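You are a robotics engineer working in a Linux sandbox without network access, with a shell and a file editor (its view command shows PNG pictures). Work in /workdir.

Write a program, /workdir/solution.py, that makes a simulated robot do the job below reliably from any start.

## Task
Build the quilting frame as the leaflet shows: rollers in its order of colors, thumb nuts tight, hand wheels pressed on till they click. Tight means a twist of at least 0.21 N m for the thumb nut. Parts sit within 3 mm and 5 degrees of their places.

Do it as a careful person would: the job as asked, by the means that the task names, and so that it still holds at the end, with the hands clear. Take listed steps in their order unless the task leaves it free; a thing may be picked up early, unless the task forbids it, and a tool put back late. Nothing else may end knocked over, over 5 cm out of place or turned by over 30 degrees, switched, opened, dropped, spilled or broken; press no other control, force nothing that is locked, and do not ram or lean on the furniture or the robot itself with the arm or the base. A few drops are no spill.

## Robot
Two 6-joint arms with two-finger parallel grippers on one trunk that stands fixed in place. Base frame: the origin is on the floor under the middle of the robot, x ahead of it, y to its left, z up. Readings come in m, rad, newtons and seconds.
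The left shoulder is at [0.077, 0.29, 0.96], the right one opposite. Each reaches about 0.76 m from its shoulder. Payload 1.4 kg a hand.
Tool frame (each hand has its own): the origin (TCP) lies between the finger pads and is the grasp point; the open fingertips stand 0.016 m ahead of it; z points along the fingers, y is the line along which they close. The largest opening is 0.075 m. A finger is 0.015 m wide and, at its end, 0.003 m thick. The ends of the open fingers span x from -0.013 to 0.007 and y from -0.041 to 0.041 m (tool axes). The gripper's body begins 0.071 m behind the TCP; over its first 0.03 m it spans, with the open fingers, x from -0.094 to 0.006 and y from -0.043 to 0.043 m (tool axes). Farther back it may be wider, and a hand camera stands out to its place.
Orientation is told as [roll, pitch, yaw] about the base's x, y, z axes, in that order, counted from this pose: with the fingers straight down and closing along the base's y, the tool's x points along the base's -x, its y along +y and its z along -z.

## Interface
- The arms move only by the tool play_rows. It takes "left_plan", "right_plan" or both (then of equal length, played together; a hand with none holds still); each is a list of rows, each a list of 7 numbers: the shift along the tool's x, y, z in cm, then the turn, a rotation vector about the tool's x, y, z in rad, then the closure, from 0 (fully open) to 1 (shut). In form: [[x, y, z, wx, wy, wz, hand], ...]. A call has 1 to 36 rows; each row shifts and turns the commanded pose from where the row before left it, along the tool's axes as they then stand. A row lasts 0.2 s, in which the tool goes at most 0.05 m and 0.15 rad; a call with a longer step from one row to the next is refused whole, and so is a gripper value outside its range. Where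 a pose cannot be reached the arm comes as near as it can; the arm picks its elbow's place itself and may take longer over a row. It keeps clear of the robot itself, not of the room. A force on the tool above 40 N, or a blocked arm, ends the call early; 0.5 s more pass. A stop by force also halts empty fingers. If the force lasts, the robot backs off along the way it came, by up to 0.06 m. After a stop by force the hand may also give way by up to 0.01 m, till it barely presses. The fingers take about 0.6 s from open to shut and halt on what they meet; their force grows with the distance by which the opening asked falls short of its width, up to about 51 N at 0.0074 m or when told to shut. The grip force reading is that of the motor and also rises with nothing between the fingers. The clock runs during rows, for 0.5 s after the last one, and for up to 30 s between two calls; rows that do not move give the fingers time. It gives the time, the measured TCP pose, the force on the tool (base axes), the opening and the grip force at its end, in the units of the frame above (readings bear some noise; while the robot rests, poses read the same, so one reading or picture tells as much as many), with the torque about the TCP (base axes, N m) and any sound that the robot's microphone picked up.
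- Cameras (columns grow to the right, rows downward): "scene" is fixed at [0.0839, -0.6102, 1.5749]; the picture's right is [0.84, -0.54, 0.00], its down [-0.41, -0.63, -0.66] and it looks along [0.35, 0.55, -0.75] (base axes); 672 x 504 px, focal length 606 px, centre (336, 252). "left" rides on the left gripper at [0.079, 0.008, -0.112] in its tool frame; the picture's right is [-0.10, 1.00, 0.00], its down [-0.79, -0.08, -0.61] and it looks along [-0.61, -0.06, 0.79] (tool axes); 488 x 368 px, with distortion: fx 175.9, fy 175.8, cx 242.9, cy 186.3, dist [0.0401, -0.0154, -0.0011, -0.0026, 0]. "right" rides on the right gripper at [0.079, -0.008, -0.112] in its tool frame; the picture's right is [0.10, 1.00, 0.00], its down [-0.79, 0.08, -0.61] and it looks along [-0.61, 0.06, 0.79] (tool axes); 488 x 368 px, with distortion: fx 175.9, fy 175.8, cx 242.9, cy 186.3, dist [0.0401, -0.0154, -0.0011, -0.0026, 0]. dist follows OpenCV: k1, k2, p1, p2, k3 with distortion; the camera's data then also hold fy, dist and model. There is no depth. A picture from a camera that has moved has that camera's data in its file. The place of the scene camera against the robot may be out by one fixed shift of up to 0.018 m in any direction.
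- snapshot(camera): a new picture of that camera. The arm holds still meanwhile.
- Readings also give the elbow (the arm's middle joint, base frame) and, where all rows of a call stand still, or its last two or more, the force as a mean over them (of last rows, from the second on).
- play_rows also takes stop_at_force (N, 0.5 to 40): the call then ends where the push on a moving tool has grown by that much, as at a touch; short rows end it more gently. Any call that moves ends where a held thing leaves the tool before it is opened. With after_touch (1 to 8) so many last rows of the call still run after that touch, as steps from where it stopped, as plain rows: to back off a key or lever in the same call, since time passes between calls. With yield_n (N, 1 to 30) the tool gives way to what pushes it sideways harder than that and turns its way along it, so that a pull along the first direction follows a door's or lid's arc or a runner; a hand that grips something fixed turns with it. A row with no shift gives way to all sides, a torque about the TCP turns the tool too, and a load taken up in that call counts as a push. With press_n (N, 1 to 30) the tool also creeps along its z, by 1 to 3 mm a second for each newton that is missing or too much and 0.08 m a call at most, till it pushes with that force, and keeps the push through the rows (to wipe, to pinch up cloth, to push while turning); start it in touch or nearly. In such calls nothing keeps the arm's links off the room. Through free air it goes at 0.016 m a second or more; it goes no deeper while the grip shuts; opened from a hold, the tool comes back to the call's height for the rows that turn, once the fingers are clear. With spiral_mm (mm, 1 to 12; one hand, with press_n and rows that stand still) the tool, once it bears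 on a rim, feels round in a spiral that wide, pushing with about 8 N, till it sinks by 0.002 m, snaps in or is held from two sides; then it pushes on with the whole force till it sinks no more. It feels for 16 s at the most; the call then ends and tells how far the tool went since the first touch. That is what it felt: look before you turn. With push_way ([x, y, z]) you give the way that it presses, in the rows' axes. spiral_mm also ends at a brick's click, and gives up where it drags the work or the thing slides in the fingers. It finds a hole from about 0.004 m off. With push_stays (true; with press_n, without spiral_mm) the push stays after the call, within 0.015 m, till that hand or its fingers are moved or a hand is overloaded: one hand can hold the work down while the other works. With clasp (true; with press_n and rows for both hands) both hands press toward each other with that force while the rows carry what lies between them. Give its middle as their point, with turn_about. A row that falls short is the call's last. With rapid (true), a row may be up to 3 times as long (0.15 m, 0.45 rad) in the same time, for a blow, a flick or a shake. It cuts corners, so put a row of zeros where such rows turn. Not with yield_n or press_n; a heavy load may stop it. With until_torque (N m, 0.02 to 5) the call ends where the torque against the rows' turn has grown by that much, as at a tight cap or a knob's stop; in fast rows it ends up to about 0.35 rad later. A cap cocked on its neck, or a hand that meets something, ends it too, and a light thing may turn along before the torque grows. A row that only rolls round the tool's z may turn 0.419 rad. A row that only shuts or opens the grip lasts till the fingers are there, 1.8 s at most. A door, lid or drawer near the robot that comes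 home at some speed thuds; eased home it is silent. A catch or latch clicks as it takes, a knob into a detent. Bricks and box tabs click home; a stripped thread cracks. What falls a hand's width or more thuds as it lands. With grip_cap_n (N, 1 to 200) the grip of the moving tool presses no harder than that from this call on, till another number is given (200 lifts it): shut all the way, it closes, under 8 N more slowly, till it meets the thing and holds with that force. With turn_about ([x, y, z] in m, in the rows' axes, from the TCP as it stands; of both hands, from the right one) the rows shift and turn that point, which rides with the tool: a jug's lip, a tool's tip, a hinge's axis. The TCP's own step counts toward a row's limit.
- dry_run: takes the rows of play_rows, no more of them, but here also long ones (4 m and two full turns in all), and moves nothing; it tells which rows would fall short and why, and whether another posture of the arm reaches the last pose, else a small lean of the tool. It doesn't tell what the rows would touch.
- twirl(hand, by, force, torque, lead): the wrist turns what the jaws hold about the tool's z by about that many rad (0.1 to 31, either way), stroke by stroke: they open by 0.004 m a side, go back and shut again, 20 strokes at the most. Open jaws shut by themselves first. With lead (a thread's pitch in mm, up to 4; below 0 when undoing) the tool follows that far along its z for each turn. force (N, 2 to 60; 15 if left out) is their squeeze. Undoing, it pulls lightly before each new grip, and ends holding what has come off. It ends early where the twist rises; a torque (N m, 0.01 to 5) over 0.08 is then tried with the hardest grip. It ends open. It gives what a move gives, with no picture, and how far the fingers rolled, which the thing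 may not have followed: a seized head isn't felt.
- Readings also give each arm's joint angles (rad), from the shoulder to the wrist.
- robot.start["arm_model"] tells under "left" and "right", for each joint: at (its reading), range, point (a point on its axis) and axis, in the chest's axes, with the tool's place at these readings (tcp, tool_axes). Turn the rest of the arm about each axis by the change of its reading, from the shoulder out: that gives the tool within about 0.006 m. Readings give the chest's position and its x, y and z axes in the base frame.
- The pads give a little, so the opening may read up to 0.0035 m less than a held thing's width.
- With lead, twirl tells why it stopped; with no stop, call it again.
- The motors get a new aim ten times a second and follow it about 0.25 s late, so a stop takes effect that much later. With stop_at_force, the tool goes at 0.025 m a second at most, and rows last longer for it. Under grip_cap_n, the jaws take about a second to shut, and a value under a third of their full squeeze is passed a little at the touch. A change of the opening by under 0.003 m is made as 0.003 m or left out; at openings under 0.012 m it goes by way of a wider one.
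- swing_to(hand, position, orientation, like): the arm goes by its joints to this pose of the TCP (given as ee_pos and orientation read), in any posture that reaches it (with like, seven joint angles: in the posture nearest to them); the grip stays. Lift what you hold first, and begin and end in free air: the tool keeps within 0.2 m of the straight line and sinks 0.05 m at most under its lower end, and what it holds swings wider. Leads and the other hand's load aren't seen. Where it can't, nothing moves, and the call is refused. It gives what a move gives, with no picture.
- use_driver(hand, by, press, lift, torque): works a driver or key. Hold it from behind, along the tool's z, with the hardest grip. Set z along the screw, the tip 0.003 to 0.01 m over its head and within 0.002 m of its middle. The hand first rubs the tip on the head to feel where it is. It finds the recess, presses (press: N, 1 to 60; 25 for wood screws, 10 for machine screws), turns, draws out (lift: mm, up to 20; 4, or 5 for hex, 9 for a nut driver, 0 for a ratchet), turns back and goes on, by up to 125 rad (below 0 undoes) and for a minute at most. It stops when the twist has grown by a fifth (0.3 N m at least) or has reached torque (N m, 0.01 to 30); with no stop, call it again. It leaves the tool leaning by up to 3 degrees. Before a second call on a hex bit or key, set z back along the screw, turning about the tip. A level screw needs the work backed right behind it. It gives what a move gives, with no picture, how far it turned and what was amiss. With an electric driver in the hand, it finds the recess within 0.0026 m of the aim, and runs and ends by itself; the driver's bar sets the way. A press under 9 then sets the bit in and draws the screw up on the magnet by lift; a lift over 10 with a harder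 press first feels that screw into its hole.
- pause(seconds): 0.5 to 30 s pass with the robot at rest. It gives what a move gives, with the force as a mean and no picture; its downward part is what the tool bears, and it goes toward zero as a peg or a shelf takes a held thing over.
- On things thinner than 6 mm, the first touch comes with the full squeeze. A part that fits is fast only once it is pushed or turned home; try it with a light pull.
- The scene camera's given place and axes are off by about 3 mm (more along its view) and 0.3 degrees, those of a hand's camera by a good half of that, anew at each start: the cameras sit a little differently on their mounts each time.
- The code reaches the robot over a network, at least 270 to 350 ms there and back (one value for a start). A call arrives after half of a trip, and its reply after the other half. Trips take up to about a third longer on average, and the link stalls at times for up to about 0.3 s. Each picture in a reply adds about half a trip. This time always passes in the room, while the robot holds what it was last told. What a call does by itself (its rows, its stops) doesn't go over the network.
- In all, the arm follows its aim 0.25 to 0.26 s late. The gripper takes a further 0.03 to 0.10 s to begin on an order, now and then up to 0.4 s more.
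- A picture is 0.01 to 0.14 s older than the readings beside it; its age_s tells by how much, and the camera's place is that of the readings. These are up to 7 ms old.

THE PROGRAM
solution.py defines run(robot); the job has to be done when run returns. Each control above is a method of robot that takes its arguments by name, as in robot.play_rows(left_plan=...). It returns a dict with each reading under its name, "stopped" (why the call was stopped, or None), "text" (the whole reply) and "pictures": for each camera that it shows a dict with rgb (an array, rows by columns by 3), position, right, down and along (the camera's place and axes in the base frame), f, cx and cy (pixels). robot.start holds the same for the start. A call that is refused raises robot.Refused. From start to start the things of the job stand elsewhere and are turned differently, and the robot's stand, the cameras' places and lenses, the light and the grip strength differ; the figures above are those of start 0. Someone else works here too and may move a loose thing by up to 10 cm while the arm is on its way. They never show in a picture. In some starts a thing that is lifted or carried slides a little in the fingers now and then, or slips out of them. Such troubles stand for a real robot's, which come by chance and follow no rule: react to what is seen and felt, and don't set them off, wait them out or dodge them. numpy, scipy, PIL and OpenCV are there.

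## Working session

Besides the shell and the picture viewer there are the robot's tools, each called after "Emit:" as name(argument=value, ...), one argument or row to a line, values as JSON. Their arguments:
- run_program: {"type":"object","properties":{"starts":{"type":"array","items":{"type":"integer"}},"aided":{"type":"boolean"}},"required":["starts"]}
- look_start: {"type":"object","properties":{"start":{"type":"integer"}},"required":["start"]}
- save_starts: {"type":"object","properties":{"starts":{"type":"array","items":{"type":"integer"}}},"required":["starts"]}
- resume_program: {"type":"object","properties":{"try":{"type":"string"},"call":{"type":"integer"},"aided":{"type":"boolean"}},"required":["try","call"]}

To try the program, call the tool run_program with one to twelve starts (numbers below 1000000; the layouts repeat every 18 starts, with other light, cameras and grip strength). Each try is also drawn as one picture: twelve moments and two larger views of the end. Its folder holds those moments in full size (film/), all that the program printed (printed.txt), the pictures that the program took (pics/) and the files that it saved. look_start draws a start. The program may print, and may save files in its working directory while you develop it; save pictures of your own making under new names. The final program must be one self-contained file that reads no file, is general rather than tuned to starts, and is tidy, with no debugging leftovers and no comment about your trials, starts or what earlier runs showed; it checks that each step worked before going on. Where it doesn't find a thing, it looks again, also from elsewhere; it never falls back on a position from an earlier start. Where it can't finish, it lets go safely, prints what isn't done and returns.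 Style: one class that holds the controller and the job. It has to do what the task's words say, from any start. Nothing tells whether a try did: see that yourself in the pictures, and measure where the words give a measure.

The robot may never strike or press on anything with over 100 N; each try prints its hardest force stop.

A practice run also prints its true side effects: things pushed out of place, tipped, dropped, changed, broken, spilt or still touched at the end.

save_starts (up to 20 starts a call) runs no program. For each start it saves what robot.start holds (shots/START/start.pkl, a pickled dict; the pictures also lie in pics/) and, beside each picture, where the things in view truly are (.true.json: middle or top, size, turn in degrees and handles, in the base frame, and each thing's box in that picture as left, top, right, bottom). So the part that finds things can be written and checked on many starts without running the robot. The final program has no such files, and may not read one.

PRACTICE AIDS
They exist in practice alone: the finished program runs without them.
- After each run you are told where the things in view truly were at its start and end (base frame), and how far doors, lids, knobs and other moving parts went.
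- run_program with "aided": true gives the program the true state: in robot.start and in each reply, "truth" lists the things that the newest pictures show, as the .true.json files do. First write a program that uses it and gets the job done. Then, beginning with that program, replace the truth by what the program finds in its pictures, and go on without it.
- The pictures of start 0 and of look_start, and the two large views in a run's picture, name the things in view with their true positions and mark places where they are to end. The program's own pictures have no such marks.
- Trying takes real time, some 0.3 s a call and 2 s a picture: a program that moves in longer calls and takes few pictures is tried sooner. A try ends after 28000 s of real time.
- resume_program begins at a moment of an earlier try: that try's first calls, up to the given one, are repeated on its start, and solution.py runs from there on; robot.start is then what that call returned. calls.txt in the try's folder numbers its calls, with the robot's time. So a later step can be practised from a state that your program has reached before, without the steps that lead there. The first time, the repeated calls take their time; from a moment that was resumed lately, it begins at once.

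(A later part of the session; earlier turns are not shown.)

```bash
cd /workdir && cat src/d_reach.py src/f_motion.py
```

```text
# ---------------------------------------------------------------- grasps and free space

def grasps(width, height, ahead, places=(0,), flips=(0,), tilts=(0, 55), within=np.eye(4), widest=STROKE, sink=0):
    """Tool poses in a thing's frame: the fingers cross its middle plane at the height and reach ahead beyond that.

    They open no wider than widest, and go down by sink at the last, onto what the thing lies on.
    """
    return [(within @ pointing((x, 0, height(tilt)), flip, tilt) @ shift(0, 0, ahead - FINGERTIP),
             width, widest, sink, 0.25 * min(tilt ** 2, 1) + 4 * abs(x) + 100 * sink)
            for x, flip, tilt in itertools.product(places, flips, np.arange(tilts[0], tilts[1] + 1, 5) * DEG)]


def low_grasps(width, floor, ahead, **more):
    """Grasps whose lowest corner stays at the floor height."""
    return grasps(width, lambda tilt: floor + ahead * np.cos(tilt) + 0.007 * abs(np.sin(tilt)), ahead, **more)


def grasp_table(rows):
    fields = [("pose", float, (4, 4))] + [(name, float) for name in ("width", "widest", "sink", "cost")]
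    return np.array(rows, fields).view(np.recarray)


def make_grasps():
    """For each part its usual grasps, and those with the further ones that take it when it has fallen over."""
    either = dict(flips=(0, np.pi))
    usual = {
        "cheek": grasps(0.02, lambda tilt: 0.036, 0.012, places=(-0.03, 0, 0.03)),
        "rail": low_grasps(0.02, 0.003, 0.006, places=(-0.04, -0.02, 0, 0.02, 0.04), tilts=(0, 45)),
        "washer": grasps(0.022, lambda tilt: 0.001, 0.005),
        "nut": low_grasps(0.0266, 0.0035, 0.006),
        "wheel": low_grasps(0.0306, 0.003, 0.005, tilts=(-30, 55)),
    }
    for tilt in range(0, 51, 10):
        corner = shift(max(0.007 * np.cos(tilt * DEG) - MM / np.tan(max(tilt, 1) * DEG), 0), 0, 0)
        usual["washer"] += low_grasps(0.022, 0.002, 0, tilts=(tilt, tilt), within=corner, sink=0.004)
    for color in COLORS:
        usual[color] = grasps(0.025, lambda tilt: 0, 0.006, places=(-0.04, -0.02, 0, 0.02, 0.04), tilts=(0, 45), **either)
    further = {
        "cheek": low_grasps(CHEEK_HEIGHT, 0.003, 0.006, places=both(0.029), tilts=(0, 45), **either,
                            within=inv(LIES["cheek"][1]) @ shift(0, -CHEEK_HEIGHT / 2, 0)),
        "rail": low_grasps(RAIL_HEIGHT, 0.0115, 0.004, places=(-0.03, 0, 0.03), tilts=(0, 25), **either,
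                           within=inv(LIES["rail"][1]) @ shift(0, -RAIL_HEIGHT / 2, 0)),
    }
    for x in both(0.029):
        tooth = shift(x, 0, 0) @ turn(Z, 90 * DEG)
        further["cheek"] += low_grasps(0.0448, 0.0445, 0.004, tilts=(-50, 80), within=tooth, widest=0.0535)
    for kind, width in (("nut", 0.0266), ("wheel", 0.0306)):
        further[kind] = [row for within in (np.eye(4), inv(LIES[kind][-1]))
                         for row in low_grasps(width, 0.003, 0.005, tilts=(-90, 90), within=within)]
    return ({kind: grasp_table(rows) for kind, rows in usual.items()},
            {kind: grasp_table(rows + further.get(kind, [])) for kind, rows in usual.items()})


def jaws_for(grasp, spare):
    return np.minimum(grasp.width + 2 * spare, grasp.widest)


FINGERTIP = 0.016
GRASPS, ALL_GRASPS = make_grasps()
BACKING = grasp_table(grasps(0, lambda tilt: 0, 0, tilts=(-30, 45)))
TWINS = {"cheek": turn(Z, np.array([0, np.pi])), "rail": turn(Z, np.array([0, np.pi])),
         **dict.fromkeys(ROUND, turn(Z, np.arange(0, 360, 10) * DEG)),
         **dict.fromkeys(COLORS, turn(X, np.arange(-50, 51, 10) * DEG))}
# How a fallen part may be laid down besides upright: its roll as it is let go, and the roll at which it comes to rest.
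DROPS = {"cheek": [(90, 90)], "rail": [(45, 0), (90, 90)], **dict.fromkeys(("nut", "wheel"), [(20, 0), (90, 90), (105, 90)])}


def padded(solids, step, margin):
    """Surface points, each with the distance that it likes to keep from other things."""
    points = skin(solids, step)
    return np.c_[points, np.full(len(points), margin)]


FINGER_SKINS = {side: np.vstack([padded(solids[:1], 0.005, 0.005), padded(solids[1:], 0.011, 0.009)])
                for side, solids in FINGERS.items()}
HAND_SKIN = np.vstack([padded(PALM, 0.013, 0.012), padded(LENS, 0.008, 0.01)])
HAND_CORNERS = np.vstack([PALM[0].corners, LENS[0].corners])
LIMB_SKINS = {i: padded(solids, 0.035, 0.025) for i, solids in LIMBS.items()}
ELBOW_ROOM = np.array([0.2, 0.2, 0.35, 0.15, 0.2, 0.15])


def clearance(points, bodies, most=0.04):
    """The distance of each point from the table's plane and the nearest body; never overrated."""
    distance = np.minimum(points[:, 2] - TABLE, most)
    low = np.flatnonzero(points[:, 2] < TABLE + 0.15)
    for T, solids in bodies:
        corners = apply(T, np.vstack([solid.corners for solid in solids]))
        first, last = corners.min(0) - most, corners.max(0) + most
        near = low if last[2] < TABLE + 0.15 else np.arange(len(points))
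        for k in (Y, X, Z):
            near = near[np.abs(points[near, k] - (first[k] + last[k]) / 2) < (last[k] - first[k]) / 2]
        local = apply(inv(T), points[near])
        for solid in solids:
            close = norm(local - solid.centre) < solid.radius + most
            depth = (local[close] @ solid.planes[:, :3].T + solid.planes[:, 3]).max(1)
            distance[near[close]] = np.minimum(distance[near[close]], depth)
    return distance


def room(root, angles, opening, bodies, load=np.zeros((0, 4)), extra=0):
    """For each posture, the least distance of arm and load from the bodies, as a share of the distance liked."""
    frames = links(root, angles)
    parts = [(frames[-1], np.vstack([HAND_SKIN, load]))] + [(frames[i], points) for i, points in LIMB_SKINS.items()]
    for side, points in FINGER_SKINS.items():
        parts.append((frames[-1].copy(), points))
        parts[-1][0][:, :3, 3] += side / 2 * np.reshape(opening, (-1, 1)) * frames[-1][:, :3, Y]
    points = np.concatenate([apply(T, part[:, :3]) for T, part in parts], 1)
    liked = np.concatenate([part[:, 3] for _, part in parts]) + extra
    return (clearance(points.reshape(-1, 3), bodies).reshape(len(angles), -1) / liked).min(1)


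def limits(arm):
    """The readings between which both the joints themselves and their readings stay in range."""
    return JOINT_LOW - np.minimum(arm.joints.T, 0), JOINT_HIGH - np.maximum(arm.joints.T, 0)


def comfort(arm, angles):
    """How far the postures keep from the joints' limits, as a share of what is liked."""
    low, high = limits(arm)
    return (np.minimum(angles - low, high - angles) / ELBOW_ROOM).min(-1)


def levers(root, angles, point, force, torque=0):
    """The torque that each joint gives for a force at a point and a torque, for one posture or many."""
    return np.stack([np.sum((np.cross(point - F[..., :3, 3], force) + torque) * F[..., :3, k], -1)
                     for F, k in zip(links(root, angles), JOINT_AXES)], -1)


def longest_run(good):
    """The length and first index of the longest run of true values round a circle."""
    lengths = [np.argmin(np.r_[np.roll(good, -i), False]) for i in range(len(good))]
    return max(lengths), int(np.argmax(lengths))


HOVER, LOW_HOVER = 0.07, 0.035
GRASP_GAP, RELEASE_GAP, TURNING_GAP = 0.007, 0.005, 0.009
UP, RIGHT = np.array([0.0, 0, 1]), np.array([0.0, -1, 0])


# ---------------------------------------------------------------- the job

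INVENTORY = ({"base": 1}, {"leaflet": 1, "orange": 1, "blue": 1, "cheek": 2, "rail": 2},
             {"cradle": 1, "white": 1, "strip": 1, "wheel": 3, "nut": 4, "washer": 4})
PARTS = ("base", "cheek", *COLORS, "rail", "washer", "nut", "wheel")
HOLDERS = {"washer": ("strip", (0.11, 0.008), [shift(x, 0, RIB_TOP) for x in (-0.081, -0.027, 0.027, 0.081)]),
           "white": ("cradle", (0.03, 0.07), [shift(0, y, CRADLE_AXIS) for y in SLOTS])}
CHEEK_TOP = BOARD_TOP + CHEEK_HEIGHT
RAIL_TOP = CHEEK_TOP + RAIL_HEIGHT
AXLE_HEIGHT = CHEEK_TOP - NOTCH_DEPTH + JOURNAL
STUDS = list(itertools.product((STUD_X, -STUD_X), (STUD_Y, -STUD_Y)))
THREAD, PITCH, TIGHT = 0.006, 0.001, 0.21
BORE = 0.014


def fitting(kind, seat, entry, steps, short=0, way=UP):
    """A part's seat on the base and the poses that lead there.

    The part meets the frame at the distance entry along the way, and is let go short of the seat. Each step is that
    distance, a shift to the left (all in mm) and a roll in degrees that lifts the part's left end.
    """
    def pose(out, aside=0, roll=0):
        return nudge(seat, np.r_[(out * way - aside * RIGHT) * MM, roll * DEG, 0, 0])

    first = np.atleast_1d(steps[0])
    return Bag(kind=kind, seat=seat, way=way, goal=pose(short), rest=pose(short * (kind == "nut")),
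               entry=entry * MM, rise=(entry - short + 20) * MM * way,
               approach=[pose(first[0] + out, *first[1:]) for out in (15, 7, 3)],
               steps=[pose(*np.atleast_1d(step)) for step in steps], thing=None, done=False)


def make_stages(colors):
    """The leaflet's steps; those of one stage are done with the frame at one stand.

    A roller dips its left end between the cheeks and slides up to the left one, so that its right end clears too.
    A rail leans outward on its studs to pass the ends of the rollers.
    """
    cheeks = [fitting("cheek", shift(0, y, BOARD_TOP), 87, [92, 89, 86, 83, 79, 70, 50, 30, 12, 4, -1])
              for y in (STUD_Y, -STUD_Y)]
    rollers = [fitting(color, shift(x, 0, AXLE_HEIGHT) @ turn(Z, 90 * DEG), 18,
                       [(26, -3, -3), (22, -3, -3), (18, -3, -3), (14, -3, -3), (14, 3, -3), (10, 3, -2), (5, 0, -1), (1, -1), (-1, -1)])
               for color, x in zip(colors, NOTCHES)]
    rails = [fitting("rail", shift(0, side * STUD_Y, CHEEK_TOP), 32,
                     [37, 34, 31, 28, 24, *((out, 4.5 * side) for out in (14, 7, 2, -1.5)), -1.5]) for side in (1, -1)]
    washers = [fitting("washer", shift(x, y, RAIL_TOP), 18, [23, 20, 17, 14, 11, 8], short=8) for x, y in STUDS]
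    nuts = [fitting("nut", shift(x, y, RAIL_TOP + WASHER_HEIGHT), 16, [21, 18, 15, 12, 8, 4], short=6) for x, y in STUDS]
    wheels = [fitting("wheel", shift(x, LONG_END + BORE, AXLE_HEIGHT) @ turn(X, 90 * DEG), 14, [18, 15, 13, 10, 7, 3], way=RIGHT)
              for x in NOTCHES[::-1]]
    return [cheeks, rollers, rails + washers, nuts[::2], nuts[1::2], wheels]



    # ------------------------------------------------------------ moving the arms

    def set_angles(self, arm, reading):
        angles = posture(arm.foot, reading)
        arm.play = np.clip(arm.play - (angles - arm.angles), -BACKLASH, BACKLASH)
        arm.angles = angles

    def note(self, reply):
        """Takes in the readings of a reply; after a stop or a pose out of reach, the command is near the reading."""
        self.reply, self.heard = reply, self.heard + str(reply.get("heard", ""))
        self.halt = reply["stopped"] or next((key for key in reply if "hand out of reach" in key), "")
        for arm in self.arms.values():
            reading = self.reading(arm)
            self.set_angles(arm, reading)
            arm.opening = reply[arm.name + "_opening"]
            if self.halt:
                arm.command, arm.trips = reading, 0

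    def angles_for(self, arm, T, straightest=-np.pi):
        """What the joints must read for the tool to truly stand at these poses."""
        true = posture(arm.root.T, T @ inv(arm.tool.T), straightest)
        return true - self.bend(arm, true)

    def play(self, courses, pace=0.04, still=0, **options):
        """Runs arms together through equally many postures; a course is (arm, postures) or has closures too."""
        ways = [[arm.command, *links(arm.foot, np.asarray(postures))[-1]] for arm, postures, *_ in courses]
        limits = (pace, (0.42 if options.get("rapid") else 0.14) * min(1, pace / 0.02))
        sizes = [[norm(gap(B, A).reshape(2, 3)) / limits for A, B in zip(way, way[1:])] for way in ways]
        counts = np.ceil(np.max(sizes, (0, 2))).clip(1).astype(int)
        plans = {}
        for (arm, postures, *closures), way in zip(courses, ways):
            closures = closures[0] if closures else [arm.closure] * len(postures)
            poses = np.concatenate([[way[0]]] + [between(A, B, n) for A, B, n in zip(way, way[1:], counts)])
            steps = inv(poses[:-1]) @ poses[1:]
            turns = Rotation.from_matrix(steps[:, :3, :3]).as_rotvec()
            rows = np.c_[100 * steps[:, :3, 3], turns, np.repeat(closures, counts)].tolist()
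            arm.command, arm.closure = way[-1], float(closures[-1])
            plans[arm.name + "_plan"] = rows + [[0.0] * 6 + [arm.closure]] * still
        for first in range(0, counts.sum() + still, 36):
            self.note(self.robot.play_rows(**{key: rows[first:first + 36] for key, rows in plans.items()}, **options))
            if self.halt:
                return False
        return True

    def steer(self, arm, T, pace=0.002, **options):
        """One slow step to the pose, commanded ahead by what the joints' friction holds back.

        The sticky wrist joints are left alone where they are nearly right; the others make up for them.
        """
        start, point = arm.angles, self.reading(arm)[:3, 3]
        need = self.angles_for(arm, T) - start
        moves = np.array([levers(arm.foot, start, point, way) for way in np.eye(3)])
        idle = need[3:] * (np.abs(need[3:]) < 0.006)
        need += np.r_[np.linalg.solve(moves[:, :3], moves[:, 3:] @ idle), -idle]
        share = np.clip(np.abs(need) / 0.004, 0, 1)
        lead = np.clip(posture(arm.foot, arm.command) - start - arm.bias, -FRICTION, FRICTION)
        lead += share * (np.sign(need) * FRICTION - lead)
        done = self.play([(arm, [start + need + lead + arm.bias])], pace=pace, still=2, **options)
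        arm.bias = np.clip(arm.bias + 0.1 * done * share * (start + need - arm.angles), -0.02, 0.02)
        return done

    def straight(self, moves, pace):
        """The courses that take each arm's tool along a straight line to its pose."""
        count = int(max(norm(gap(T, self.pose(arm.tool))[:3]) for arm, T in moves) / pace) + 1
        ways = [(arm, self.angles_for(arm, between(self.pose(arm.tool), T, count), -1.03)) for arm, T in moves]
        return [(arm, (way + arm.bias).clip(*limits(arm))) for arm, way in ways]

    def glide(self, arm, T, pace=0.02):
        self.run_free(self.straight([(arm, T)], pace), 1.2 * pace)

    def strain(self, arm, point, force, torque=0):
        """How far the joints must be commanded ahead for the hand to exert a force at a point, and a torque."""
        return levers(arm.root.T, arm.angles + self.bend(arm, arm.angles), point, force, torque) / STIFFNESS

    def relax(self, arms):
        """Takes the strain off the arms: they are told to be where they are."""
        self.play([(arm, [arm.angles]) for arm in arms], pace=0.012, still=1)

    def set_jaws(self, openings, **options):
        """Opens or shuts each hand to its width and waits for the fingers."""
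        self.play([(arm, [posture(arm.foot, arm.command)], [np.clip(1 - width / STROKE, 0, 1)])
                   for arm, width in openings], still=2, **options)

    def obstacles(self, without=(), arms=()):
        skipped = [*without, *(arm.held for arm in self.arms.values())]
        bodies = [(self.pose(t), SHAPES[t.kind]) for t in self.present() if not any(t is s for s in skipped)]
        bodies += [(self.table.T, self.table.fence), (np.eye(4), TRUNK)]
        for arm in arms:
            joints = links(arm.root.T, arm.angles + arm.joints.T)
            bodies += [(joints[-1], PALM + LENS)] + [(joints[i], solids) for i, solids in LIMBS.items()]
        return bodies

    def other(self, arm):
        return self.arms[ARMS[arm.name == ARMS[0]]]

    def load(self, arm):
        """The surface of what the arm holds, in the tool's frame."""
        if arm.held is None:
            return np.zeros((0, 4))
        points = apply(arm.lens.T @ arm.held.T, SKINS[arm.held.kind])
        return np.c_[points, np.full(len(points), 0.008)]

    def route(self, arm, T, opening):
        """Postures from here to the pose: the plain swing of the joints, lifted and drawn in as far as needed."""
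        start, end = arm.angles + self.bend(arm, arm.angles), posture(arm.root.T, T @ inv(arm.tool.T))
        plain = links(arm.root.T, np.linspace(start, end, 12))[-1]
        length = norm(np.diff(plain[:, :3, 3], axis=0)).sum() + 0.2 * np.abs(end - start).max()
        count = int(length / 0.03) + 2
        plain = links(arm.root.T, np.linspace(start, end, count))[-1]
        inward = unit((arm.root.T[:3, 3] - plain[:, :3, 3]) * (1, 1, 0))
        ease = np.sin(np.linspace(0, np.pi, count))[:, None] ** 0.7
        bodies, load, best = self.obstacles(arms=[self.other(arm)]), self.load(arm), (-9, None)
        low, high = limits(arm) + arm.joints.T + [[0.02], [-0.02]]
        for level, drawn in ((0, 0), (0.15, 0), (0.19, 0), (0.19, 0.05), (0.23, 0.05), (0.23, 0.12), (0.28, 0.16)):
            middle = plain.copy()
            middle[:, 2, 3] = np.maximum(middle[:, 2, 3], TABLE + level)
            middle[:, :3, 3] += drawn * ease * inward
            rise, sink = (int(abs(middle[i, 2, 3] - plain[i, 2, 3]) / 0.03) + 1 for i in (0, -1))
            way = np.concatenate([[plain[0]], between(plain[0], middle[0], rise), middle[1:],
                                  between(middle[-1], plain[-1], sink)])
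            way = posture(arm.root.T, way, min(start[2], end[2], -0.85)).clip(low, high)
            way = way[np.r_[True, norm(np.diff(way, axis=0)) > 1e-4]]
            fine = (np.repeat(way, 2, 0)[1:] + np.repeat(way, 2, 0)[:-1]) / 2
            free = room(arm.root.T, fine, opening, bodies, load, extra=0.008)
            gone = np.r_[0, norm(np.diff(links(arm.root.T, fine)[-1][:, :3, 3], axis=0)).cumsum()] / 0.2
            wanted = np.minimum(np.minimum(free[0] + gone, free[-1] + gone[-1] - gone) - 0.05, 1)
            merit = min(1, 1 + np.min((free - wanted) / wanted.clip(0.3)))
            best = max(best, (merit - 0.3 * level - 0.3 * drawn, way), key=lambda option: option[0])
            if merit == 1:
                break
        if best[0] < 0.3:
            raise NoWay(f"the {arm.name} arm finds no free way")
        return best[1] - self.bend(arm, best[1])

    def run_free(self, courses, pace):
        """Runs courses through free air; where the arms then come to rest tells what they are commanded to."""
        rests = []
        for arm, postures, *_ in courses:
            rests.append(arm.angles)
            for angles in postures:
                rests[-1] = np.clip(rests[-1], angles - FRICTION, angles + FRICTION)
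        if not self.play(courses, pace, still=3):
            raise Trouble(f"an arm did not get through: {self.halt}")
        for (arm, *_), rest in zip(courses, rests):
            arm.trips, arm.bias = arm.trips + 1, np.zeros(6)
            drift = gap(self.reading(arm), links(arm.foot, rest)[-1])
            arm.command = nudge(arm.command, drift * (1 if norm(drift[:3]) > 0.008 else max(1 / arm.trips, 0.2)))

    def travel(self, arm, T, opening=None):
        """Goes through free space to the pose, the fingers meanwhile taking the opening."""
        closure = arm.closure if opening is None else np.clip(1 - opening / STROKE, 0, 1)
        way = self.route(arm, T, max(arm.opening, opening or 0))
        arm.way_out = None
        self.run_free([(arm, way, [arm.closure] * (len(way) // 2) + [closure] * (len(way) - len(way) // 2))], 0.045)

    def withdraw(self, arms):
        """Draws the hands straight back out of the work, the way they came."""
        moves = [(arm, shift(*arm.way_out) @ self.pose(arm.tool)) for arm in arms if arm.way_out is not None]
        for _ in range(2):
            if any(norm(gap(T, self.pose(arm.tool))[:3]) > 0.009 for arm, T in moves):
                self.run_free(self.straight(moves, 0.015), 0.018)
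        for arm in arms:
            arm.way_out = None

    def park(self, arm):
        """Takes the hand out of the way, in front of its shoulder."""
        x, y, _ = apply(inv(self.table.T), arm.foot[:3, 3])
        T = self.table.T @ pointing((x + 0.22, y, 0.24), 0, 15 * DEG)
        if norm(gap(T, self.pose(arm.tool))[:3]) > 0.03:
            self.travel(arm, T)

    def snap(self, arm=None):
        """A picture from an arm's camera or the fixed one, with the robot's state when it was taken."""
        name = arm.name if arm else "scene"
        view = make_view(self.robot.snapshot(camera=name)["pictures"][name])
        if arm:
            self.set_angles(arm, view.T @ inv(arm.mount))
        view.arm, view.camera = arm, arm.lens if arm else self.scene
        view.state = [(a.angles, a.play, a.opening) for a in self.arms.values()]
        view.T, view.shares = self.pose(view.camera), None
        return view

    @contextmanager
    def as_in(self, view):
        """For a while, the arms count as standing where they stood when the picture was taken."""
        def swap(states):
            before = [(arm.angles, arm.play, arm.opening) for arm in self.arms.values()]
            for arm, state in zip(self.arms.values(), states):
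                arm.angles, arm.play, arm.opening = state
            return before

        now = swap(view.state)
        try:
            yield
        finally:
            swap(now)

    def study(self, view, least=0.35):
        with self.as_in(view):
            if view.arm:
                self.forget_slack(view.arm)
            self.absorb(view, view.camera, least)
        return view

    def look(self, arm=None):
        return self.study(self.snap(arm))
```

```bash
cd /workdir && cat src/g_finding.py src/i_job.py
```

```text
    # ------------------------------------------------------------ finding things

    def prepare(self, view):
        """Notes for each pixel the height of the nearest known body, and which paint it shows."""
        with self.as_in(view):
            view.T = self.pose(view.camera)
            known = [(self.pose(t), SHAPES[t.kind]) for t in self.present()]
            bodies = known + self.robot_bodies(view.camera)
        grid = np.stack(np.meshgrid(*(np.arange(1.5, n, 4) for n in view.size)), -1)
        ways = rays(view, grid.reshape(-1, 2))
        depth, body, _, _ = cast(view.T[:3, 3], ways, bodies)
        height = np.where(body >= len(known), 9, np.where(body < 0, 0, view.T[2, 3] + depth * ways[:, 2]))
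        height = height.reshape(grid.shape[:2]).astype(np.float32)
        view.cover = cv2.dilate(cv2.resize(height, view.size.tolist(), interpolation=cv2.INTER_NEAREST), np.ones((3, 3)))
        if view.shares is None:
            view.shares = paint_shares(view)

    def find_table(self, views):
        """The table's frame lies on its top, square to the edge that faces the robot, and over the robot's middle."""
        xs, ys = np.arange(-0.1, 1, 0.004), np.arange(-1, 1, 0.004)
        for view in views:
            self.prepare(view)
        share, _ = plan_view(views, PAINT["table"], [shift(0, 0, TABLE)], xs, ys)
        rows, columns = np.nonzero(cv2.morphologyEx(np.uint8(share > 0.5), cv2.MORPH_OPEN, np.ones((5, 5))))
        if len(rows) < 1500:
            raise Trouble("the table is not in view")
        edges = []
        for angle in np.arange(-75, 75, 0.5) * DEG:
            ahead, aside = turn(Z, -angle)[:2, :2] @ (xs[rows], ys[columns])
            near = np.percentile(ahead, 0.3)
            edges.append(((near > 0.15) * len(np.unique(np.rint(aside[ahead < near + 0.008] / 0.01))), angle, near))
        longest = max(edges)[0]
        angle, near = np.median([edge[1:] for edge in edges if edge[0] >= 0.95 * longest], 0)
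        T = turn(Z, angle) @ shift(0, 0, TABLE)
        self.table = Bag(T=T, near=near, backdrop=[box((near, near + 0.5), both(1), (-0.03, 0), "table")],
                         fence=[box((-0.4, near), (0.44, 1), (-0.5, 0.32), "unknown")])

    def view_of(self, point, yaw=None, distance=0.3):
        """A picture of a place from above, by the free hand that gets there best; without a yaw, from any side."""
        yaw = self.rng.uniform(-1, 1) if yaw is None else yaw
        offers = []
        for arm in self.arms.values():
            swing = np.arctan2(*(point - arm.foot[:3, 3])[1::-1])
            options = list(itertools.product(np.arange(-60, 61, 15) * DEG, np.arange(0, 50, 10) * DEG))
            poses = np.array([pointing(point, swing + a, tilt) @ shift(0.28 * distance - 0.079, 0, 0.112 - 0.96 * distance)
                              for a, tilt in options])
            angles = posture(arm.root.T, poses)
            free = room(arm.root.T, angles, STROKE, self.obstacles(), self.load(arm), extra=0.02)
            merit = np.minimum(np.minimum(comfort(arm, angles - arm.joints.T), free), 1) - 0.2 * (arm.held is not None)
            offers += [(m - 0.3 * tilt - 0.2 * abs(a - yaw) - 0.3 * norm(point - arm.foot[:3, 3]), arm, T)
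                       for m, (a, tilt), T in zip(merit, options, poses) if m > 0.5]
        for _, arm, T in sorted(offers, key=lambda offer: -offer[0])[:12:3]:
            self.park(self.other(arm))
            with suppress(NoWay):
                self.travel(arm, T, None if arm.held else STROKE)
                return self.snap(arm)
        return self.snap()

    def sweep(self, yaws):
        """Pictures all along the table."""
        views = [self.view_of(apply(self.table.T, (self.table.near + 0.19, y, 0)), yaw)
                 for y, yaw in zip(np.linspace(-0.38, 0.42, len(yaws)), yaws)]
        return views + [self.snap()]

    def propose(self, kind, rest, views, count, area):
        """The likeliest poses of a thing that rests this way, by where its paints show in the plan view."""
        cell = 0.002 if SIZES[kind] < 0.05 else 0.003
        xs, ys = np.arange(self.table.near - 0.04, self.table.near + 0.5, cell), np.arange(-0.56, 0.66, cell)
        marks = []
        for solid in MARKS[kind]:
            corners = apply(rest, solid.corners)
            low, high = corners[:, 2].min(), corners[:, 2].max()
            planes = [self.table.T @ shift(0, 0, low + part * (high - low)) for part in (0.3, 0.8)]
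            share, seen = plan_view(views, solid.paint, planes, xs, ys)
            marks.append((corners, np.where(seen > 0, share, 0.15).astype(np.float32)))
        round_ = SIZES[kind] < 0.05 and abs(rest[2, 2]) > 0.9
        span = (-9, 10) if kind == "leaflet" else (0, 1 if round_ else 360 if len(marks) > 1 or abs(rest[2, 2]) < 0.9 else 180)
        yaws = np.arange(*span, 3 if SIZES[kind] > 0.05 else 20) * DEG
        best, best_yaw = np.full((2, len(xs), len(ys)), -1.0)
        for yaw in yaws:
            merit = np.mean([cv2.filter2D(share, -1, stencil(apply(turn(Z, yaw), corners), cell))
                             for corners, share in marks], 0)
            best_yaw[merit > best], best = yaw, np.maximum(best, merit)
        grid, poses = np.stack(np.meshgrid(xs, ys, indexing="ij"), -1), []
        if area:
            within = inv(area[0]) @ self.table.T
            best[np.any(np.abs(grid @ within[:2, :2].T + within[:2, 3]) > area[1], -1)] = -1
        while len(poses) < count and best.max() > (0.35 * poses[0][0] if poses else 0.05):
            at = np.unravel_index(best.argmax(), best.shape)
            poses.append((best[at], self.table.T @ shift(*grid[at], 0) @ turn(Z, best_yaw[at]) @ rest))
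            along, across = np.moveaxis((grid - grid[at]) @ turn(Z, best_yaw[at])[:2, :2], -1, 0)
            best[(np.abs(along) < 0.012 + 0.7 * SIZES[kind]) & (np.abs(across) < 0.02)] = -1
        return poses

    def richest(self, views, things):
        """The pictures, those first that show most of the things."""
        def shown(view):
            with self.as_in(view):
                return self.edges_in(view, view.camera, things).weight.sum()
        return sorted(views, key=shown, reverse=True)

    def try_place(self, thing, T, views, free=RESTING):
        """Fits the thing near a pose in the pictures that show it best; gives the match, and changes nothing."""
        before = self.remember()
        self.attach(thing, None, ROUGH[thing.kind] * free, T)
        trial = Bag(good=0, shown=0, ends=0)
        for view in self.richest(views, [thing])[:3]:
            with self.as_in(view):
                self.fit(view, view.camera, [thing], 0.35)
            trial.good += thing.match * thing.shown
            trial.shown += thing.shown
            trial.ends += thing.ends
        trial.T, trial.match = thing.T, trial.good / (trial.shown + 8)
        self.restore(*before)
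        return trial

    def could_rest(self, kind, T, without=()):
        """Whether something bears a thing at this pose, and it sticks in nothing."""
        points, bodies = apply(T, SKINS[kind]), self.obstacles(without)
        core = 0.6 * points + 0.4 * points.mean(0)
        return clearance(points, bodies[:-2]).min() < 0.0055 and np.mean(clearance(core, bodies) < -0.0025) < 0.1

    def find(self, things, views, rests, hints=(), free=RESTING):
        """Looks for lost things of one kind in the pictures; a roller lies the way round that its ends fit better."""
        kind = things[0].kind
        for view in views:
            self.prepare(view)
        offers, taken = [], [self.pose(thing) for thing in self.all_of(kind) if not thing.lost]
        proposals = [pair for rest, area in rests for pair in self.propose(kind, rest, views, len(things) + 1, area)]
        for merit, T in sorted(proposals, key=lambda pair: -pair[0])[:10] + [(0.2, T) for T in hints]:
            twins = [T, T @ turn(Z, np.pi)] if kind in COLORS else [T]
            trials = sorted((self.try_place(things[0], twin, views, free) for twin in twins), key=lambda trial: -trial.ends)
            trials[0].merit = trials[0].match + 0.5 * merit
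            offers.append(trials[0])
        offers.sort(key=lambda offer: -offer.merit)
        self.offers = offers  # DEV
        for offer in offers:
            lost = [thing for thing in things if thing.lost]
            apart = all(norm(apply(inv(T), offer.T[:3, 3]) / (SIZES[kind], 0.015, 1)) > 1 for T in taken)
            likely = offer.match > 0.38 and offer.merit > 0.58
            if lost and apart and likely and (not self.stages or self.could_rest(kind, offer.T)):
                self.attach(lost[0], None, 0.4 * ROUGH[kind] * free, offer.T)
                lost[0].lost, lost[0].origin = False, offer.T
                taken.append(offer.T)

    def find_cradle(self, cradle, views):
        """The cradle lies under the rollers."""
        rollers = [thing for thing in self.things if thing.kind in COLORS and not thing.lost]
        trials = [self.try_place(cradle, roller.T @ shift(0, y, -CRADLE_AXIS), views)
                  for roller in rollers[:1] for y in SLOTS]
        best = max(trials, key=lambda trial: trial.match, default=None)
        if best and best.match > 0.35:
            self.attach(cradle, None, spread(1.5, 1) * RESTING, best.T)
            cradle.lost = False

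    def calibrate(self, views):
        """Learns the errors of arms and cameras afresh from the things found so far."""
        poses, cov = self.untaught
        self.restore(poses, np.pad(cov, (0, len(self.cov) - len(cov))))
        for k in (X, Y):
            together = [node.at.start + k for node in [self.scene] + [arm.root for arm in self.arms.values()]]
            self.cov[np.ix_(together, together)] += 0.008 ** 2
        found = [thing for thing in self.things if not thing.lost]
        for thing in found:
            self.loosen(thing, spread(1.5, 0.5) * RESTING)
        for view in self.richest(views, found):
            self.study(view, least=0.55)

    # ------------------------------------------------------------ the survey

    def search_for(self, kind, views):
        """Looks in the pictures for the lost things of a kind, in their holder if they have one."""
        lost = [thing for thing in self.all_of(kind) if thing.lost]
        holder, extent, places = HOLDERS.get(kind, (None, None, ()))
        holders = [thing.T for thing in self.all_of(holder) if not thing.lost]
        if lost and kind == "cradle":
            self.find_cradle(lost[0], views)
        elif lost and holders:
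            self.find(lost, views, [(RESTS[kind][0], (holders[0], extent))], [holders[0] @ T for T in places])
        elif lost and kind != "washer":
            self.find(lost, views, [(RESTS[kind][0], None)])

    def survey(self):
        """Finds the table and all that is on it, and learns the robot's errors on the way."""
        for group in INVENTORY:
            for kind, count in group.items():
                for _ in range(count):
                    self.add_thing(kind, np.eye(4), SLACK)
        (self.base,), (leaflet,) = self.all_of("base"), self.all_of("leaflet")
        views = [self.snap()]
        self.find_table(views)
        self.table.fence.append(box((self.table.near + 0.32, 1), (-0.4, 0.3), (0, 0.3), "unknown"))
        for yaws in ((-20, 15, -20, 20, -15, 10), (20, -20, 20, -15, 25, -20, 30), (0, -40, 40, -40, 0)):
            views += self.sweep(np.array(yaws) * DEG)
            for group in INVENTORY:
                for kind in group:
                    self.search_for(kind, views)
                self.calibrate(views)
            if not any(thing.lost for thing in self.things):
                break
        if self.base.lost or leaflet.lost:
            raise Trouble("the base or the leaflet is not to be found")
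        self.home = self.pose(self.base)
        sheet = inv(self.table.T) @ leaflet.T @ shift(-0.004, 0, 0) @ turn(Y, LEAFLET_LEAN)
        self.table.fence[-1] = box((0, 0.1), both(LEAFLET_WIDTH / 2 + 0.01), (0, LEAFLET_LENGTH + 0.01), "unknown", sheet)
        self.table.backdrop.append(self.table.fence[-1])
        leaflet.lost = True
        self.stages = make_stages(self.read_leaflet(leaflet.T, views))

    def read_leaflet(self, T, views):
        """The rollers' colors, from the tape on, as the leaflet's view from above shows them against its paper."""
        sheet, readings = T @ turn(Y, LEAFLET_LEAN - 90 * DEG), []
        for _ in range(4):
            for view, offset in itertools.product(views, np.arange(-8, 9, 2) * MM):
                pixels = plane_pixels(view, sheet, STRIPES + offset, STRIPE_MIDDLE + np.arange(-16, 80, 2) * MM)
                tones = cv2.remap(view.tone, pixels, None, cv2.INTER_LINEAR)
                inks = np.median(tones[:, :17], 1) - np.median(tones[:, 34:], (0, 1))
                readings += [(norm(inks - [INKS[color] for color in order]).max(), order)
                             for order in itertools.permutations(COLORS)]
            self.say("LEAFLET", sorted(readings)[0], min(r for r in readings if r[1] != min(readings)[1]))  # DEV
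            if min(readings)[0] < 0.25:
                return min(readings)[1]
            views = [self.study(self.view_of(apply(T, (-0.05, STRIPE_MIDDLE, 0)), distance=0.25))]
        raise Trouble("the leaflet cannot be read")

    # ------------------------------------------------------------ drawing the frame into reach

    def loose(self, kind):
        return [thing for thing in self.all_of(kind) if not thing.lost and thing.seat is None]

    def frame_parts(self):
        return [thing for thing in self.things if thing is self.base or thing.parent is self.base]

    def stands(self):
        """The poses to which the frame can slide without touching anything or leaving the table."""
        now = self.pose(self.base)
        rim = skin(SHAPES["base"][:1], 0.012)
        rim = rim[np.any(np.abs(rim[:, :2]) > (0.11, 0.122), 1)] + (0, 0, 0.01)
        bodies = [(shift(0, 0, 0.01) @ T, solids) for T, solids in self.obstacles(self.frame_parts())]
        least = min(0.012, clearance(apply(now, rim), bodies).min() - MM)
        middle = apply(inv(self.table.T), self.home[:3, 3])
        for x, y, yaw in itertools.product(np.arange(-0.09, 0.01, 0.015), (0.02, 0, -0.02, -0.04, -0.07, -0.1),
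                                           (26, 18, 9, 0, -9, -18, -24)):
            T = self.table.T @ shift(*(middle + (x, y, 0))) @ turn(Z, yaw * DEG)
            points = apply(between(now, T, 7), rim)
            inside = apply(inv(self.table.T), points[-1])[:, 0].min() > self.table.near
            if inside and clearance(points.reshape(-1, 3), bodies).min() > least:
                yield T

    def takings(self, fittings, without=()):
        """For each loose part that these fittings need, the merit of each arm's grasps on it."""
        return [(t.kind, np.array([self.rate(arm, t.kind, self.pose(t), bodies=self.obstacles([t, *without])).max(1)
                                   for arm in self.arms.values()]))
                for kind in dict.fromkeys(fitting.kind for fitting in fittings) for t in self.loose(kind)]

    def ease(self, fittings, stand, takings, bodies=None):
        """How easily the fittings get their parts, each the handiest one left, with the frame at this stand."""
        merits, takings = [], list(takings)
        for f in fittings:
            goal, rise = stand @ f.goal, stand[:3, :3] @ f.rise
            giving = [self.rate(arm, f.kind, goal, rise, RELEASE_GAP, bodies).max(1) for arm in self.arms.values()]
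            ways = [np.max(np.minimum(np.maximum(taking, 0.4 * (kind == "wheel")), giving) - 0.5 * GRASPS[kind].cost)
                    if kind == f.kind else -9 for kind, taking in takings]
            merits.append(max(ways + [-1]))
            if merits[-1] > -1:
                takings.pop(np.argmax(ways))
            if f.kind == "nut":
                turning = 2 * self.plan_strokes(stand @ f.seat, bodies).merit
                merits[-1] = turning if f.thing else min(3 * merits[-1], turning)
            bodies = bodies and bodies + [(stand @ f.seat, SHAPES[f.kind])]
        return (2 * min(merits) + np.mean(merits)) / 3

    def best_stand(self, fittings, favored):
        """Where the frame should stand for these fittings; the likeliest stands are rated again with all that is near."""
        takings, now, best = self.takings(fittings, self.frame_parts()), self.base.T, (-9, favored)
        tolls = [(0, favored)] + [(0.1 + norm(gap(T, favored) * (1, 1, 1, 0, 0, 0.2)), T) for T in self.stands()]
        hopes = [(self.ease(fittings, T, takings) - toll, toll, T) for toll, T in tolls]
        for hope, toll, T in sorted(hopes, key=lambda option: -option[0])[:60]:
            if hope > best[0] + 0.02:
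                self.base.T = T
                merit = self.ease(fittings, T, self.takings(fittings), self.obstacles()) - toll
                best = max(best, (merit, T), key=lambda option: option[0])
        self.base.T = now
        self.options = [best]  # DEV
        return best[1]

    def slide_frame(self, goal):
        """Takes the frame by its sides and slides it to the goal; the soft arms are led on by what they lag."""
        now, plans = self.pose(self.base), []
        if norm(gap(goal, now) * (1, 1, 1, 0, 0, 0.15)) < 0.015:
            return
        for arm, side in zip(self.arms.values(), (1, -1)):
            part = max((t for t in self.all_of("cheek", "rail") if t.seat is not None and side * t.T[1, 3] > 0),
                       key=lambda t: t.T[2, 3])
            plan = self.plan_carry(part.kind, now @ part.T, goal @ part.T, HOVER * UP, self.obstacles([part]), [arm], True)
            if plan.merit < 0.2:
                return
            plans.append((part, plan))
        arms = [plan.arm for _, plan in plans]
        for part, plan in plans:
            self.reach_for(part, plan)
        self.set_jaws([(arm, 0) for arm in arms])
        start = now = self.pose(self.base)
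        holds = [inv(now) @ self.pose(arm.tool) for arm in arms]
        aim = goal
        for _ in range(2):
            way = between(start, aim, int(norm(gap(aim, start) * (1, 1, 1, 0, 0, 0.15)) / 0.008) + 1)
            if not self.play([(arm, self.angles_for(arm, way @ hold)) for arm, hold in zip(arms, holds)], 0.012, 2):
                break
            lag = np.mean([gap(goal, self.pose(arm.tool) @ inv(hold)) for arm, hold in zip(arms, holds)], 0)
            start, aim = aim, nudge(aim, 0.8 * lag * (1, 1, 0, 0, 0, 1))
        self.relax(arms)
        moved = np.mean([gap(self.pose(arm.tool) @ inv(hold), now) for arm, hold in zip(arms, holds)], 0)
        self.attach(self.base, None, spread(3, 1.5) * RESTING, nudge(now, moved * (1, 1, 0, 0, 0, 1)))
        self.set_jaws([(arm, 0.02 + 2 * GRASP_GAP) for arm in arms])
        self.withdraw(arms)
        for arm in arms:
            self.look(arm)
```

```bash
cd /workdir && cat src/h_handling.py
```

```text
    # ------------------------------------------------------------ choosing grasps

    def judge(self, arm, tools, rise, opening=0, bodies=None):
        """The merit, up to 1, of tool poses that are reached from the rise; a level push should spare the wrist."""
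        angles, above = (self.angles_for(arm, poses) for poses in (tools, shift(*rise) @ tools))
        headroom = (apply(tools, HAND_CORNERS)[..., Z].min(-1) - TABLE) / 0.007
        merit = np.minimum(np.minimum(comfort(arm, angles), comfort(arm, above)), np.minimum(headroom, 1))
        good = merit > 0.15
        if bodies and good.any():
            free = room(arm.root.T, posture(arm.root.T, tools[good]), np.broadcast_to(opening, good.shape)[good], bodies)
            merit[good] = np.minimum(merit[good], free / 0.7)
        strain = levers(arm.root.T, angles, tools[..., :3, 3], unit(np.array(rise)) * (1, 1, 0))[..., 3:]
        askew = tools[..., :3, Y] @ unit(np.array(rise))
        return merit - 0.02 * (angles[..., 4] ** 2 + angles[..., 5] ** 2) - 4 * np.abs(strain).max(-1) - 0.2 * askew ** 2

    def rate(self, arm, kind, T, rise=HOVER * UP, spare=GRASP_GAP, bodies=None, tables=GRASPS):
        """The merit of each grasp on each twin of a thing at this pose; under a washer, the fingers must miss its rib."""
        table = tables[kind]
        tools = T @ TWINS[kind] @ table.pose[:, None]
        merit = self.judge(arm, tools, rise, jaws_for(table, spare)[:, None], bodies and bodies + [(T, SHAPES[kind])])
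        if bodies and kind == "washer" and T[2, 3] < TABLE + 2 * RIB_TOP:
            merit = np.minimum(merit, self.judge(arm, tools, rise, table.width[:, None], bodies))
        return merit

    def plan_carry(self, kind, start, goal, rise, bodies, arms, free=False, tables=GRASPS):
        """The arm and grasp that best take a thing from one pose to another, where there may be nothing in the way."""
        plans = []
        for arm in arms:
            taking = self.rate(arm, kind, start, bodies=bodies, tables=tables)
            if taking.max() > 0.15:
                giving = self.rate(arm, kind, goal, rise, RELEASE_GAP, None if free else bodies, tables)
                merit = np.minimum(taking.max(1), giving.max(1))
                i = np.argmax(merit - tables[kind].cost + 0.2 * (taking.max(1) + giving.max(1)) - (merit < 0.15))
                plans.append(Bag(arm=arm, merit=merit[i], grasp=tables[kind][i],
                                 start=TWINS[kind][taking[i].argmax()], goal=TWINS[kind][giving[i].argmax()]))
        return max(plans, key=lambda plan: plan.merit - 25 * plan.grasp.sink, default=Bag(merit=-1))

    def free_places(self, thing, drops):
        """Pairs of poses, clear of all else, in which the thing could be let go and come to rest, and a toll for each."""
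        kind, bodies, places = thing.kind, self.obstacles([thing]), []
        lifted = [(shift(0, 0, 0.03) @ T, solids) for T, solids in bodies]
        for rolls in [(0, 0)] + drops:
            drop, rest = (resting(SHAPES[kind], roll) for roll in rolls)
            yaws = [0] if kind in ROUND and not rolls[0] else np.arange(0, 360, 45) * DEG
            for x, y, yaw in itertools.product((0.045, 0.09, 0.14, 0.2), np.arange(-0.36, 0.37, 0.06), yaws):
                T = self.table.T @ shift(self.table.near + x, y, 0) @ turn(Z, yaw)
                points = apply(T @ rest, SKINS[kind][::3])
                on_table = apply(inv(self.table.T), points)[:, 0].min() > self.table.near + 0.015
                if on_table and clearance(points + 0.03 * UP, lifted).min() > 0.022:
                    places.append((T @ drop, T @ rest, 0.1 * (rolls[0] != rolls[1] or kind in ("washer", *COLORS))))
        if kind == "washer":
            taken = [self.pose(other)[:3, 3] for other in self.loose(kind) if other is not thing]
            ribs = [strip.T @ T for strip in self.all_of("strip") if not strip.lost for T in HOLDERS[kind][2]]
            places += [(T, T, 0) for T in ribs if all(norm(T[:3, 3] - point) > 0.035 for point in taken)]
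        places.append((thing.origin, thing.origin, 0 if self.could_rest(kind, thing.origin, [thing]) else 9))
        return map(np.array, zip(*places))

    def plan_stopover(self, thing, goal, rise):
        """The first move of the best way to the goal over the table: for a new grasp, the other hand or to set it upright.

        The places are first rated as if nothing stood near them, and in full only as they come to look best.
        """
        kind, bodies, start = thing.kind, self.obstacles([thing]), self.pose(thing)
        fallen = kind in DROPS and start[2, 2] < 0.9
        tables = ALL_GRASPS if fallen else GRASPS
        drops, rests, tolls = self.free_places(thing, DROPS[kind] if fallen else [])

        def merits(T, *more, bodies=None):
            return np.array([self.rate(arm, kind, T, *more, bodies=bodies, tables=tables).max(1) - 0.5 * tables[kind].cost
                             for arm in self.arms.values()], np.float32)

        def shared(a, b):
            return np.minimum(a, b).max((-1, -2))

        leaving, arriving = merits(start, bodies=bodies), merits(goal, rise, RELEASE_GAP, bodies=bodies)
        arriving[:, len(GRASPS[kind]):] = -1
        giving, taking = np.array([merits(T) for T in drops]), np.array([merits(T) for T in rests])
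        hops, checked = np.array([shared(row, giving) for row in taking]), set()
        while True:
            first, value, choices = shared(leaving, giving) - tolls, shared(taking, arriving), []
            for _ in range(3):
                onward = 0.8 * np.minimum(hops - tolls, value)
                choices.append(np.where(onward.max(1) > value, onward.argmax(1), np.arange(len(value))))
                value = np.maximum(value, onward.max(1))
            merit = np.minimum(first, value)
            way = [np.argmax(merit + 0.1 * (first + value) - 0.1 * norm((rests - start)[:, :3, 3]) - (merit < 0.1))]
            for choice in choices[::-1]:
                way.append(choice[way[-1]])
            if checked.issuperset(way) or merit[way[0]] < 0.1:
                plan = self.plan_carry(kind, start, drops[way[0]], HOVER * UP, bodies, self.arms.values(), tables=tables)
                return Bag(thing=thing, plan=plan, drop=drops[way[0]], rest=rests[way[0]], merit=min(merit[way[0]], plan.merit))
            for i in set(way) - checked:
                giving[i], taking[i] = merits(drops[i], HOVER * UP, RELEASE_GAP, bodies=bodies), merits(rests[i], bodies=bodies)
                hops[i], hops[:, i] = shared(taking[i], giving), shared(taking, giving[i])
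                checked.add(i)

    # ------------------------------------------------------------ taking and setting down

    def step(self, arm, T):
        if not self.steer(arm, T):
            raise Trouble(f"the {arm.name} hand did not get through: {self.halt}")

    def sight(self, arm, thing):
        """Makes sure that the thing still lies where the hand is about to take it."""
        before = self.pose(thing)
        self.loosen(thing, spread(2.5, 1.5) * RESTING * (thing.seat is None))
        self.look(arm)
        if thing.shown > 5 and thing.match < 0.3 and thing.seat is None:
            thing.lost = True
            raise Trouble(f"the {thing.kind} is no longer in its place")
        if norm(gap(self.pose(thing), before)[:3]) > 0.008 and thing.seat is None:
            raise Trouble(f"the {thing.kind} has moved")

    def reach_for(self, thing, plan, hover=HOVER):
        """Brings the open fingers round the thing as planned."""
        arm, way = plan.arm, along_pads(self.pose(thing) @ plan.start @ plan.grasp.pose, UP)

        def target(height):
            return shift(*way * height / way[Z]) @ self.pose(thing) @ plan.start @ plan.grasp.pose

        arm.grasp = plan.grasp
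        self.travel(arm, target(hover), jaws_for(plan.grasp, GRASP_GAP))
        self.sight(arm, thing)
        top = apply(self.pose(thing), SKINS[thing.kind])[:, 2].max()
        above = max(top + 0.004 - apply(target(0), FINGER_SKINS[1][:, :3])[:, 2].min(), 0.006)
        arm.way_out = hover * way
        self.glide(arm, target(above + 0.008))
        self.step(arm, target(above))
        self.sight(arm, thing)
        for height in (0.5 * above, -plan.grasp.sink):
            self.step(arm, target(height))
        if gap(self.pose(arm.tool), target(0))[Z] > 0.006:
            raise Trouble(f"the fingers do not get down beside the {thing.kind}")

    @staticmethod
    def grips(arm):
        return abs(arm.opening - arm.grasp.width + 0.0015) < 0.003

    def take(self, thing, plan):
        """Grips the thing as planned and lifts it, off the studs or its journal if it is on the frame."""
        arm = plan.arm
        self.park(self.other(arm))
        self.reach_for(thing, plan)
        if thing.parent is None:
            thing.origin = thing.T
        self.set_jaws([(arm, 0)])
        if not self.grips(arm):
            self.loosen(thing, ROUGH[thing.kind] * RESTING)
            raise Trouble(f"the fingers shut to {arm.opening:.4f} m on the {thing.kind}")
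        arm.way_out = max(HOVER, (STUD_TOP + 0.02 - thing.T[2, 3]) * (thing.parent is self.base)) * UP
        if thing.kind == "wheel" and self.seat_near(thing, 0.02):
            arm.way_out = self.pose(self.base)[:3, :3] @ RIGHT * 0.04
        held = inv(self.pose(arm.tool)) @ self.pose(thing) @ plan.start
        self.attach(thing, arm.lens, spread(0.8, 1), self.pose(arm.tool) @ self.squared(held, plan.grasp.pose))
        arm.held, thing.seat = thing, None
        self.withdraw([arm])
        self.look_at_held(arm)

    @staticmethod
    def squared(held, grasp):
        """A thing's pose in the tool's frame once the pads have left it only its offset along them from the grasp."""
        offset = held @ grasp
        return shift(*offset[:3, 3] * (1, 0, 1)) @ turn(Y, np.arctan2(offset[0, 2], offset[2, 2])) @ inv(grasp)

    def look_at_held(self, arm, slide=1, far=False):
        """Looks at what the hand holds, allowing that it has slid along the pads: a little, or even far if that fits better."""
        thing, pads = arm.held, arm.lens.T[:3, :3].T
        if not self.grips(arm):
            raise Trouble(f"the {thing.kind} has slipped from the fingers")
        views = [self.snap(arm)] + ([self.snap()] if far and thing.kind not in ROUND else [])
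        near, wide = slide * spread((1, 0.1, 1), (0.1, 1.5, 0.1)), spread((5, 0.3, 5), (0.3, 6, 0.3))
        (poses, cov), trials = self.remember(), []
        for sigma, order in [(near, views)] + [(wide, views), (wide, views[::-1])] * far:
            self.restore(poses, cov.copy())
            self.loosen(thing, sigma, pads)
            merit = 0
            for view in order:
                self.study(view)
                merit += (thing.match - 0.5) * thing.shown + (sigma is near) * (2 + 0.04 * thing.shown)
            trials.append((merit, self.remember()))
        self.restore(*max(trials, key=lambda trial: trial[0])[1])
        if far: self.say("HELD", thing.kind, [(round(m, 1), (gap(st[0][self.nodes.index(thing) if 0 else [n is thing for n in self.nodes].index(True)], poses[[n is thing for n in self.nodes].index(True)]) * U).round(1)) for m, st in trials])  # DEV
        return self.study(views[0]) if far else views[0]

    def tool_for(self, arm, T):
        """The tool's pose that brings what it holds to T."""
        return T @ inv(arm.lens.T @ arm.held.T)

    def release(self, arm, parent=None, T=None):
        thing = arm.held
        self.attach(thing, parent, spread(1.5, 1.5) * RESTING, T)
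        arm.held, arm.way_out = None, 0.05 * along_pads(self.pose(arm.tool), arm.way_out)
        self.set_jaws([(arm, jaws_for(arm.grasp, RELEASE_GAP))])
        self.withdraw([arm])

    def set_down(self, arm, drop, rest):
        """Lets what the hand holds go on the table in the one pose, and sees it come to rest in the other."""
        thing = arm.held
        self.travel(arm, shift(0, 0, 0.03) @ self.tool_for(arm, drop))
        self.look_at_held(arm, far=True)
        arm.way_out = HOVER * UP
        for height in (0.012, 0.004, -0.001):
            self.step(arm, shift(0, 0, height) @ self.tool_for(arm, drop))
        self.release(arm, None, shift(*gap(self.pose(thing), drop)[:2], 0) @ rest)
        self.sight(arm, thing)
```

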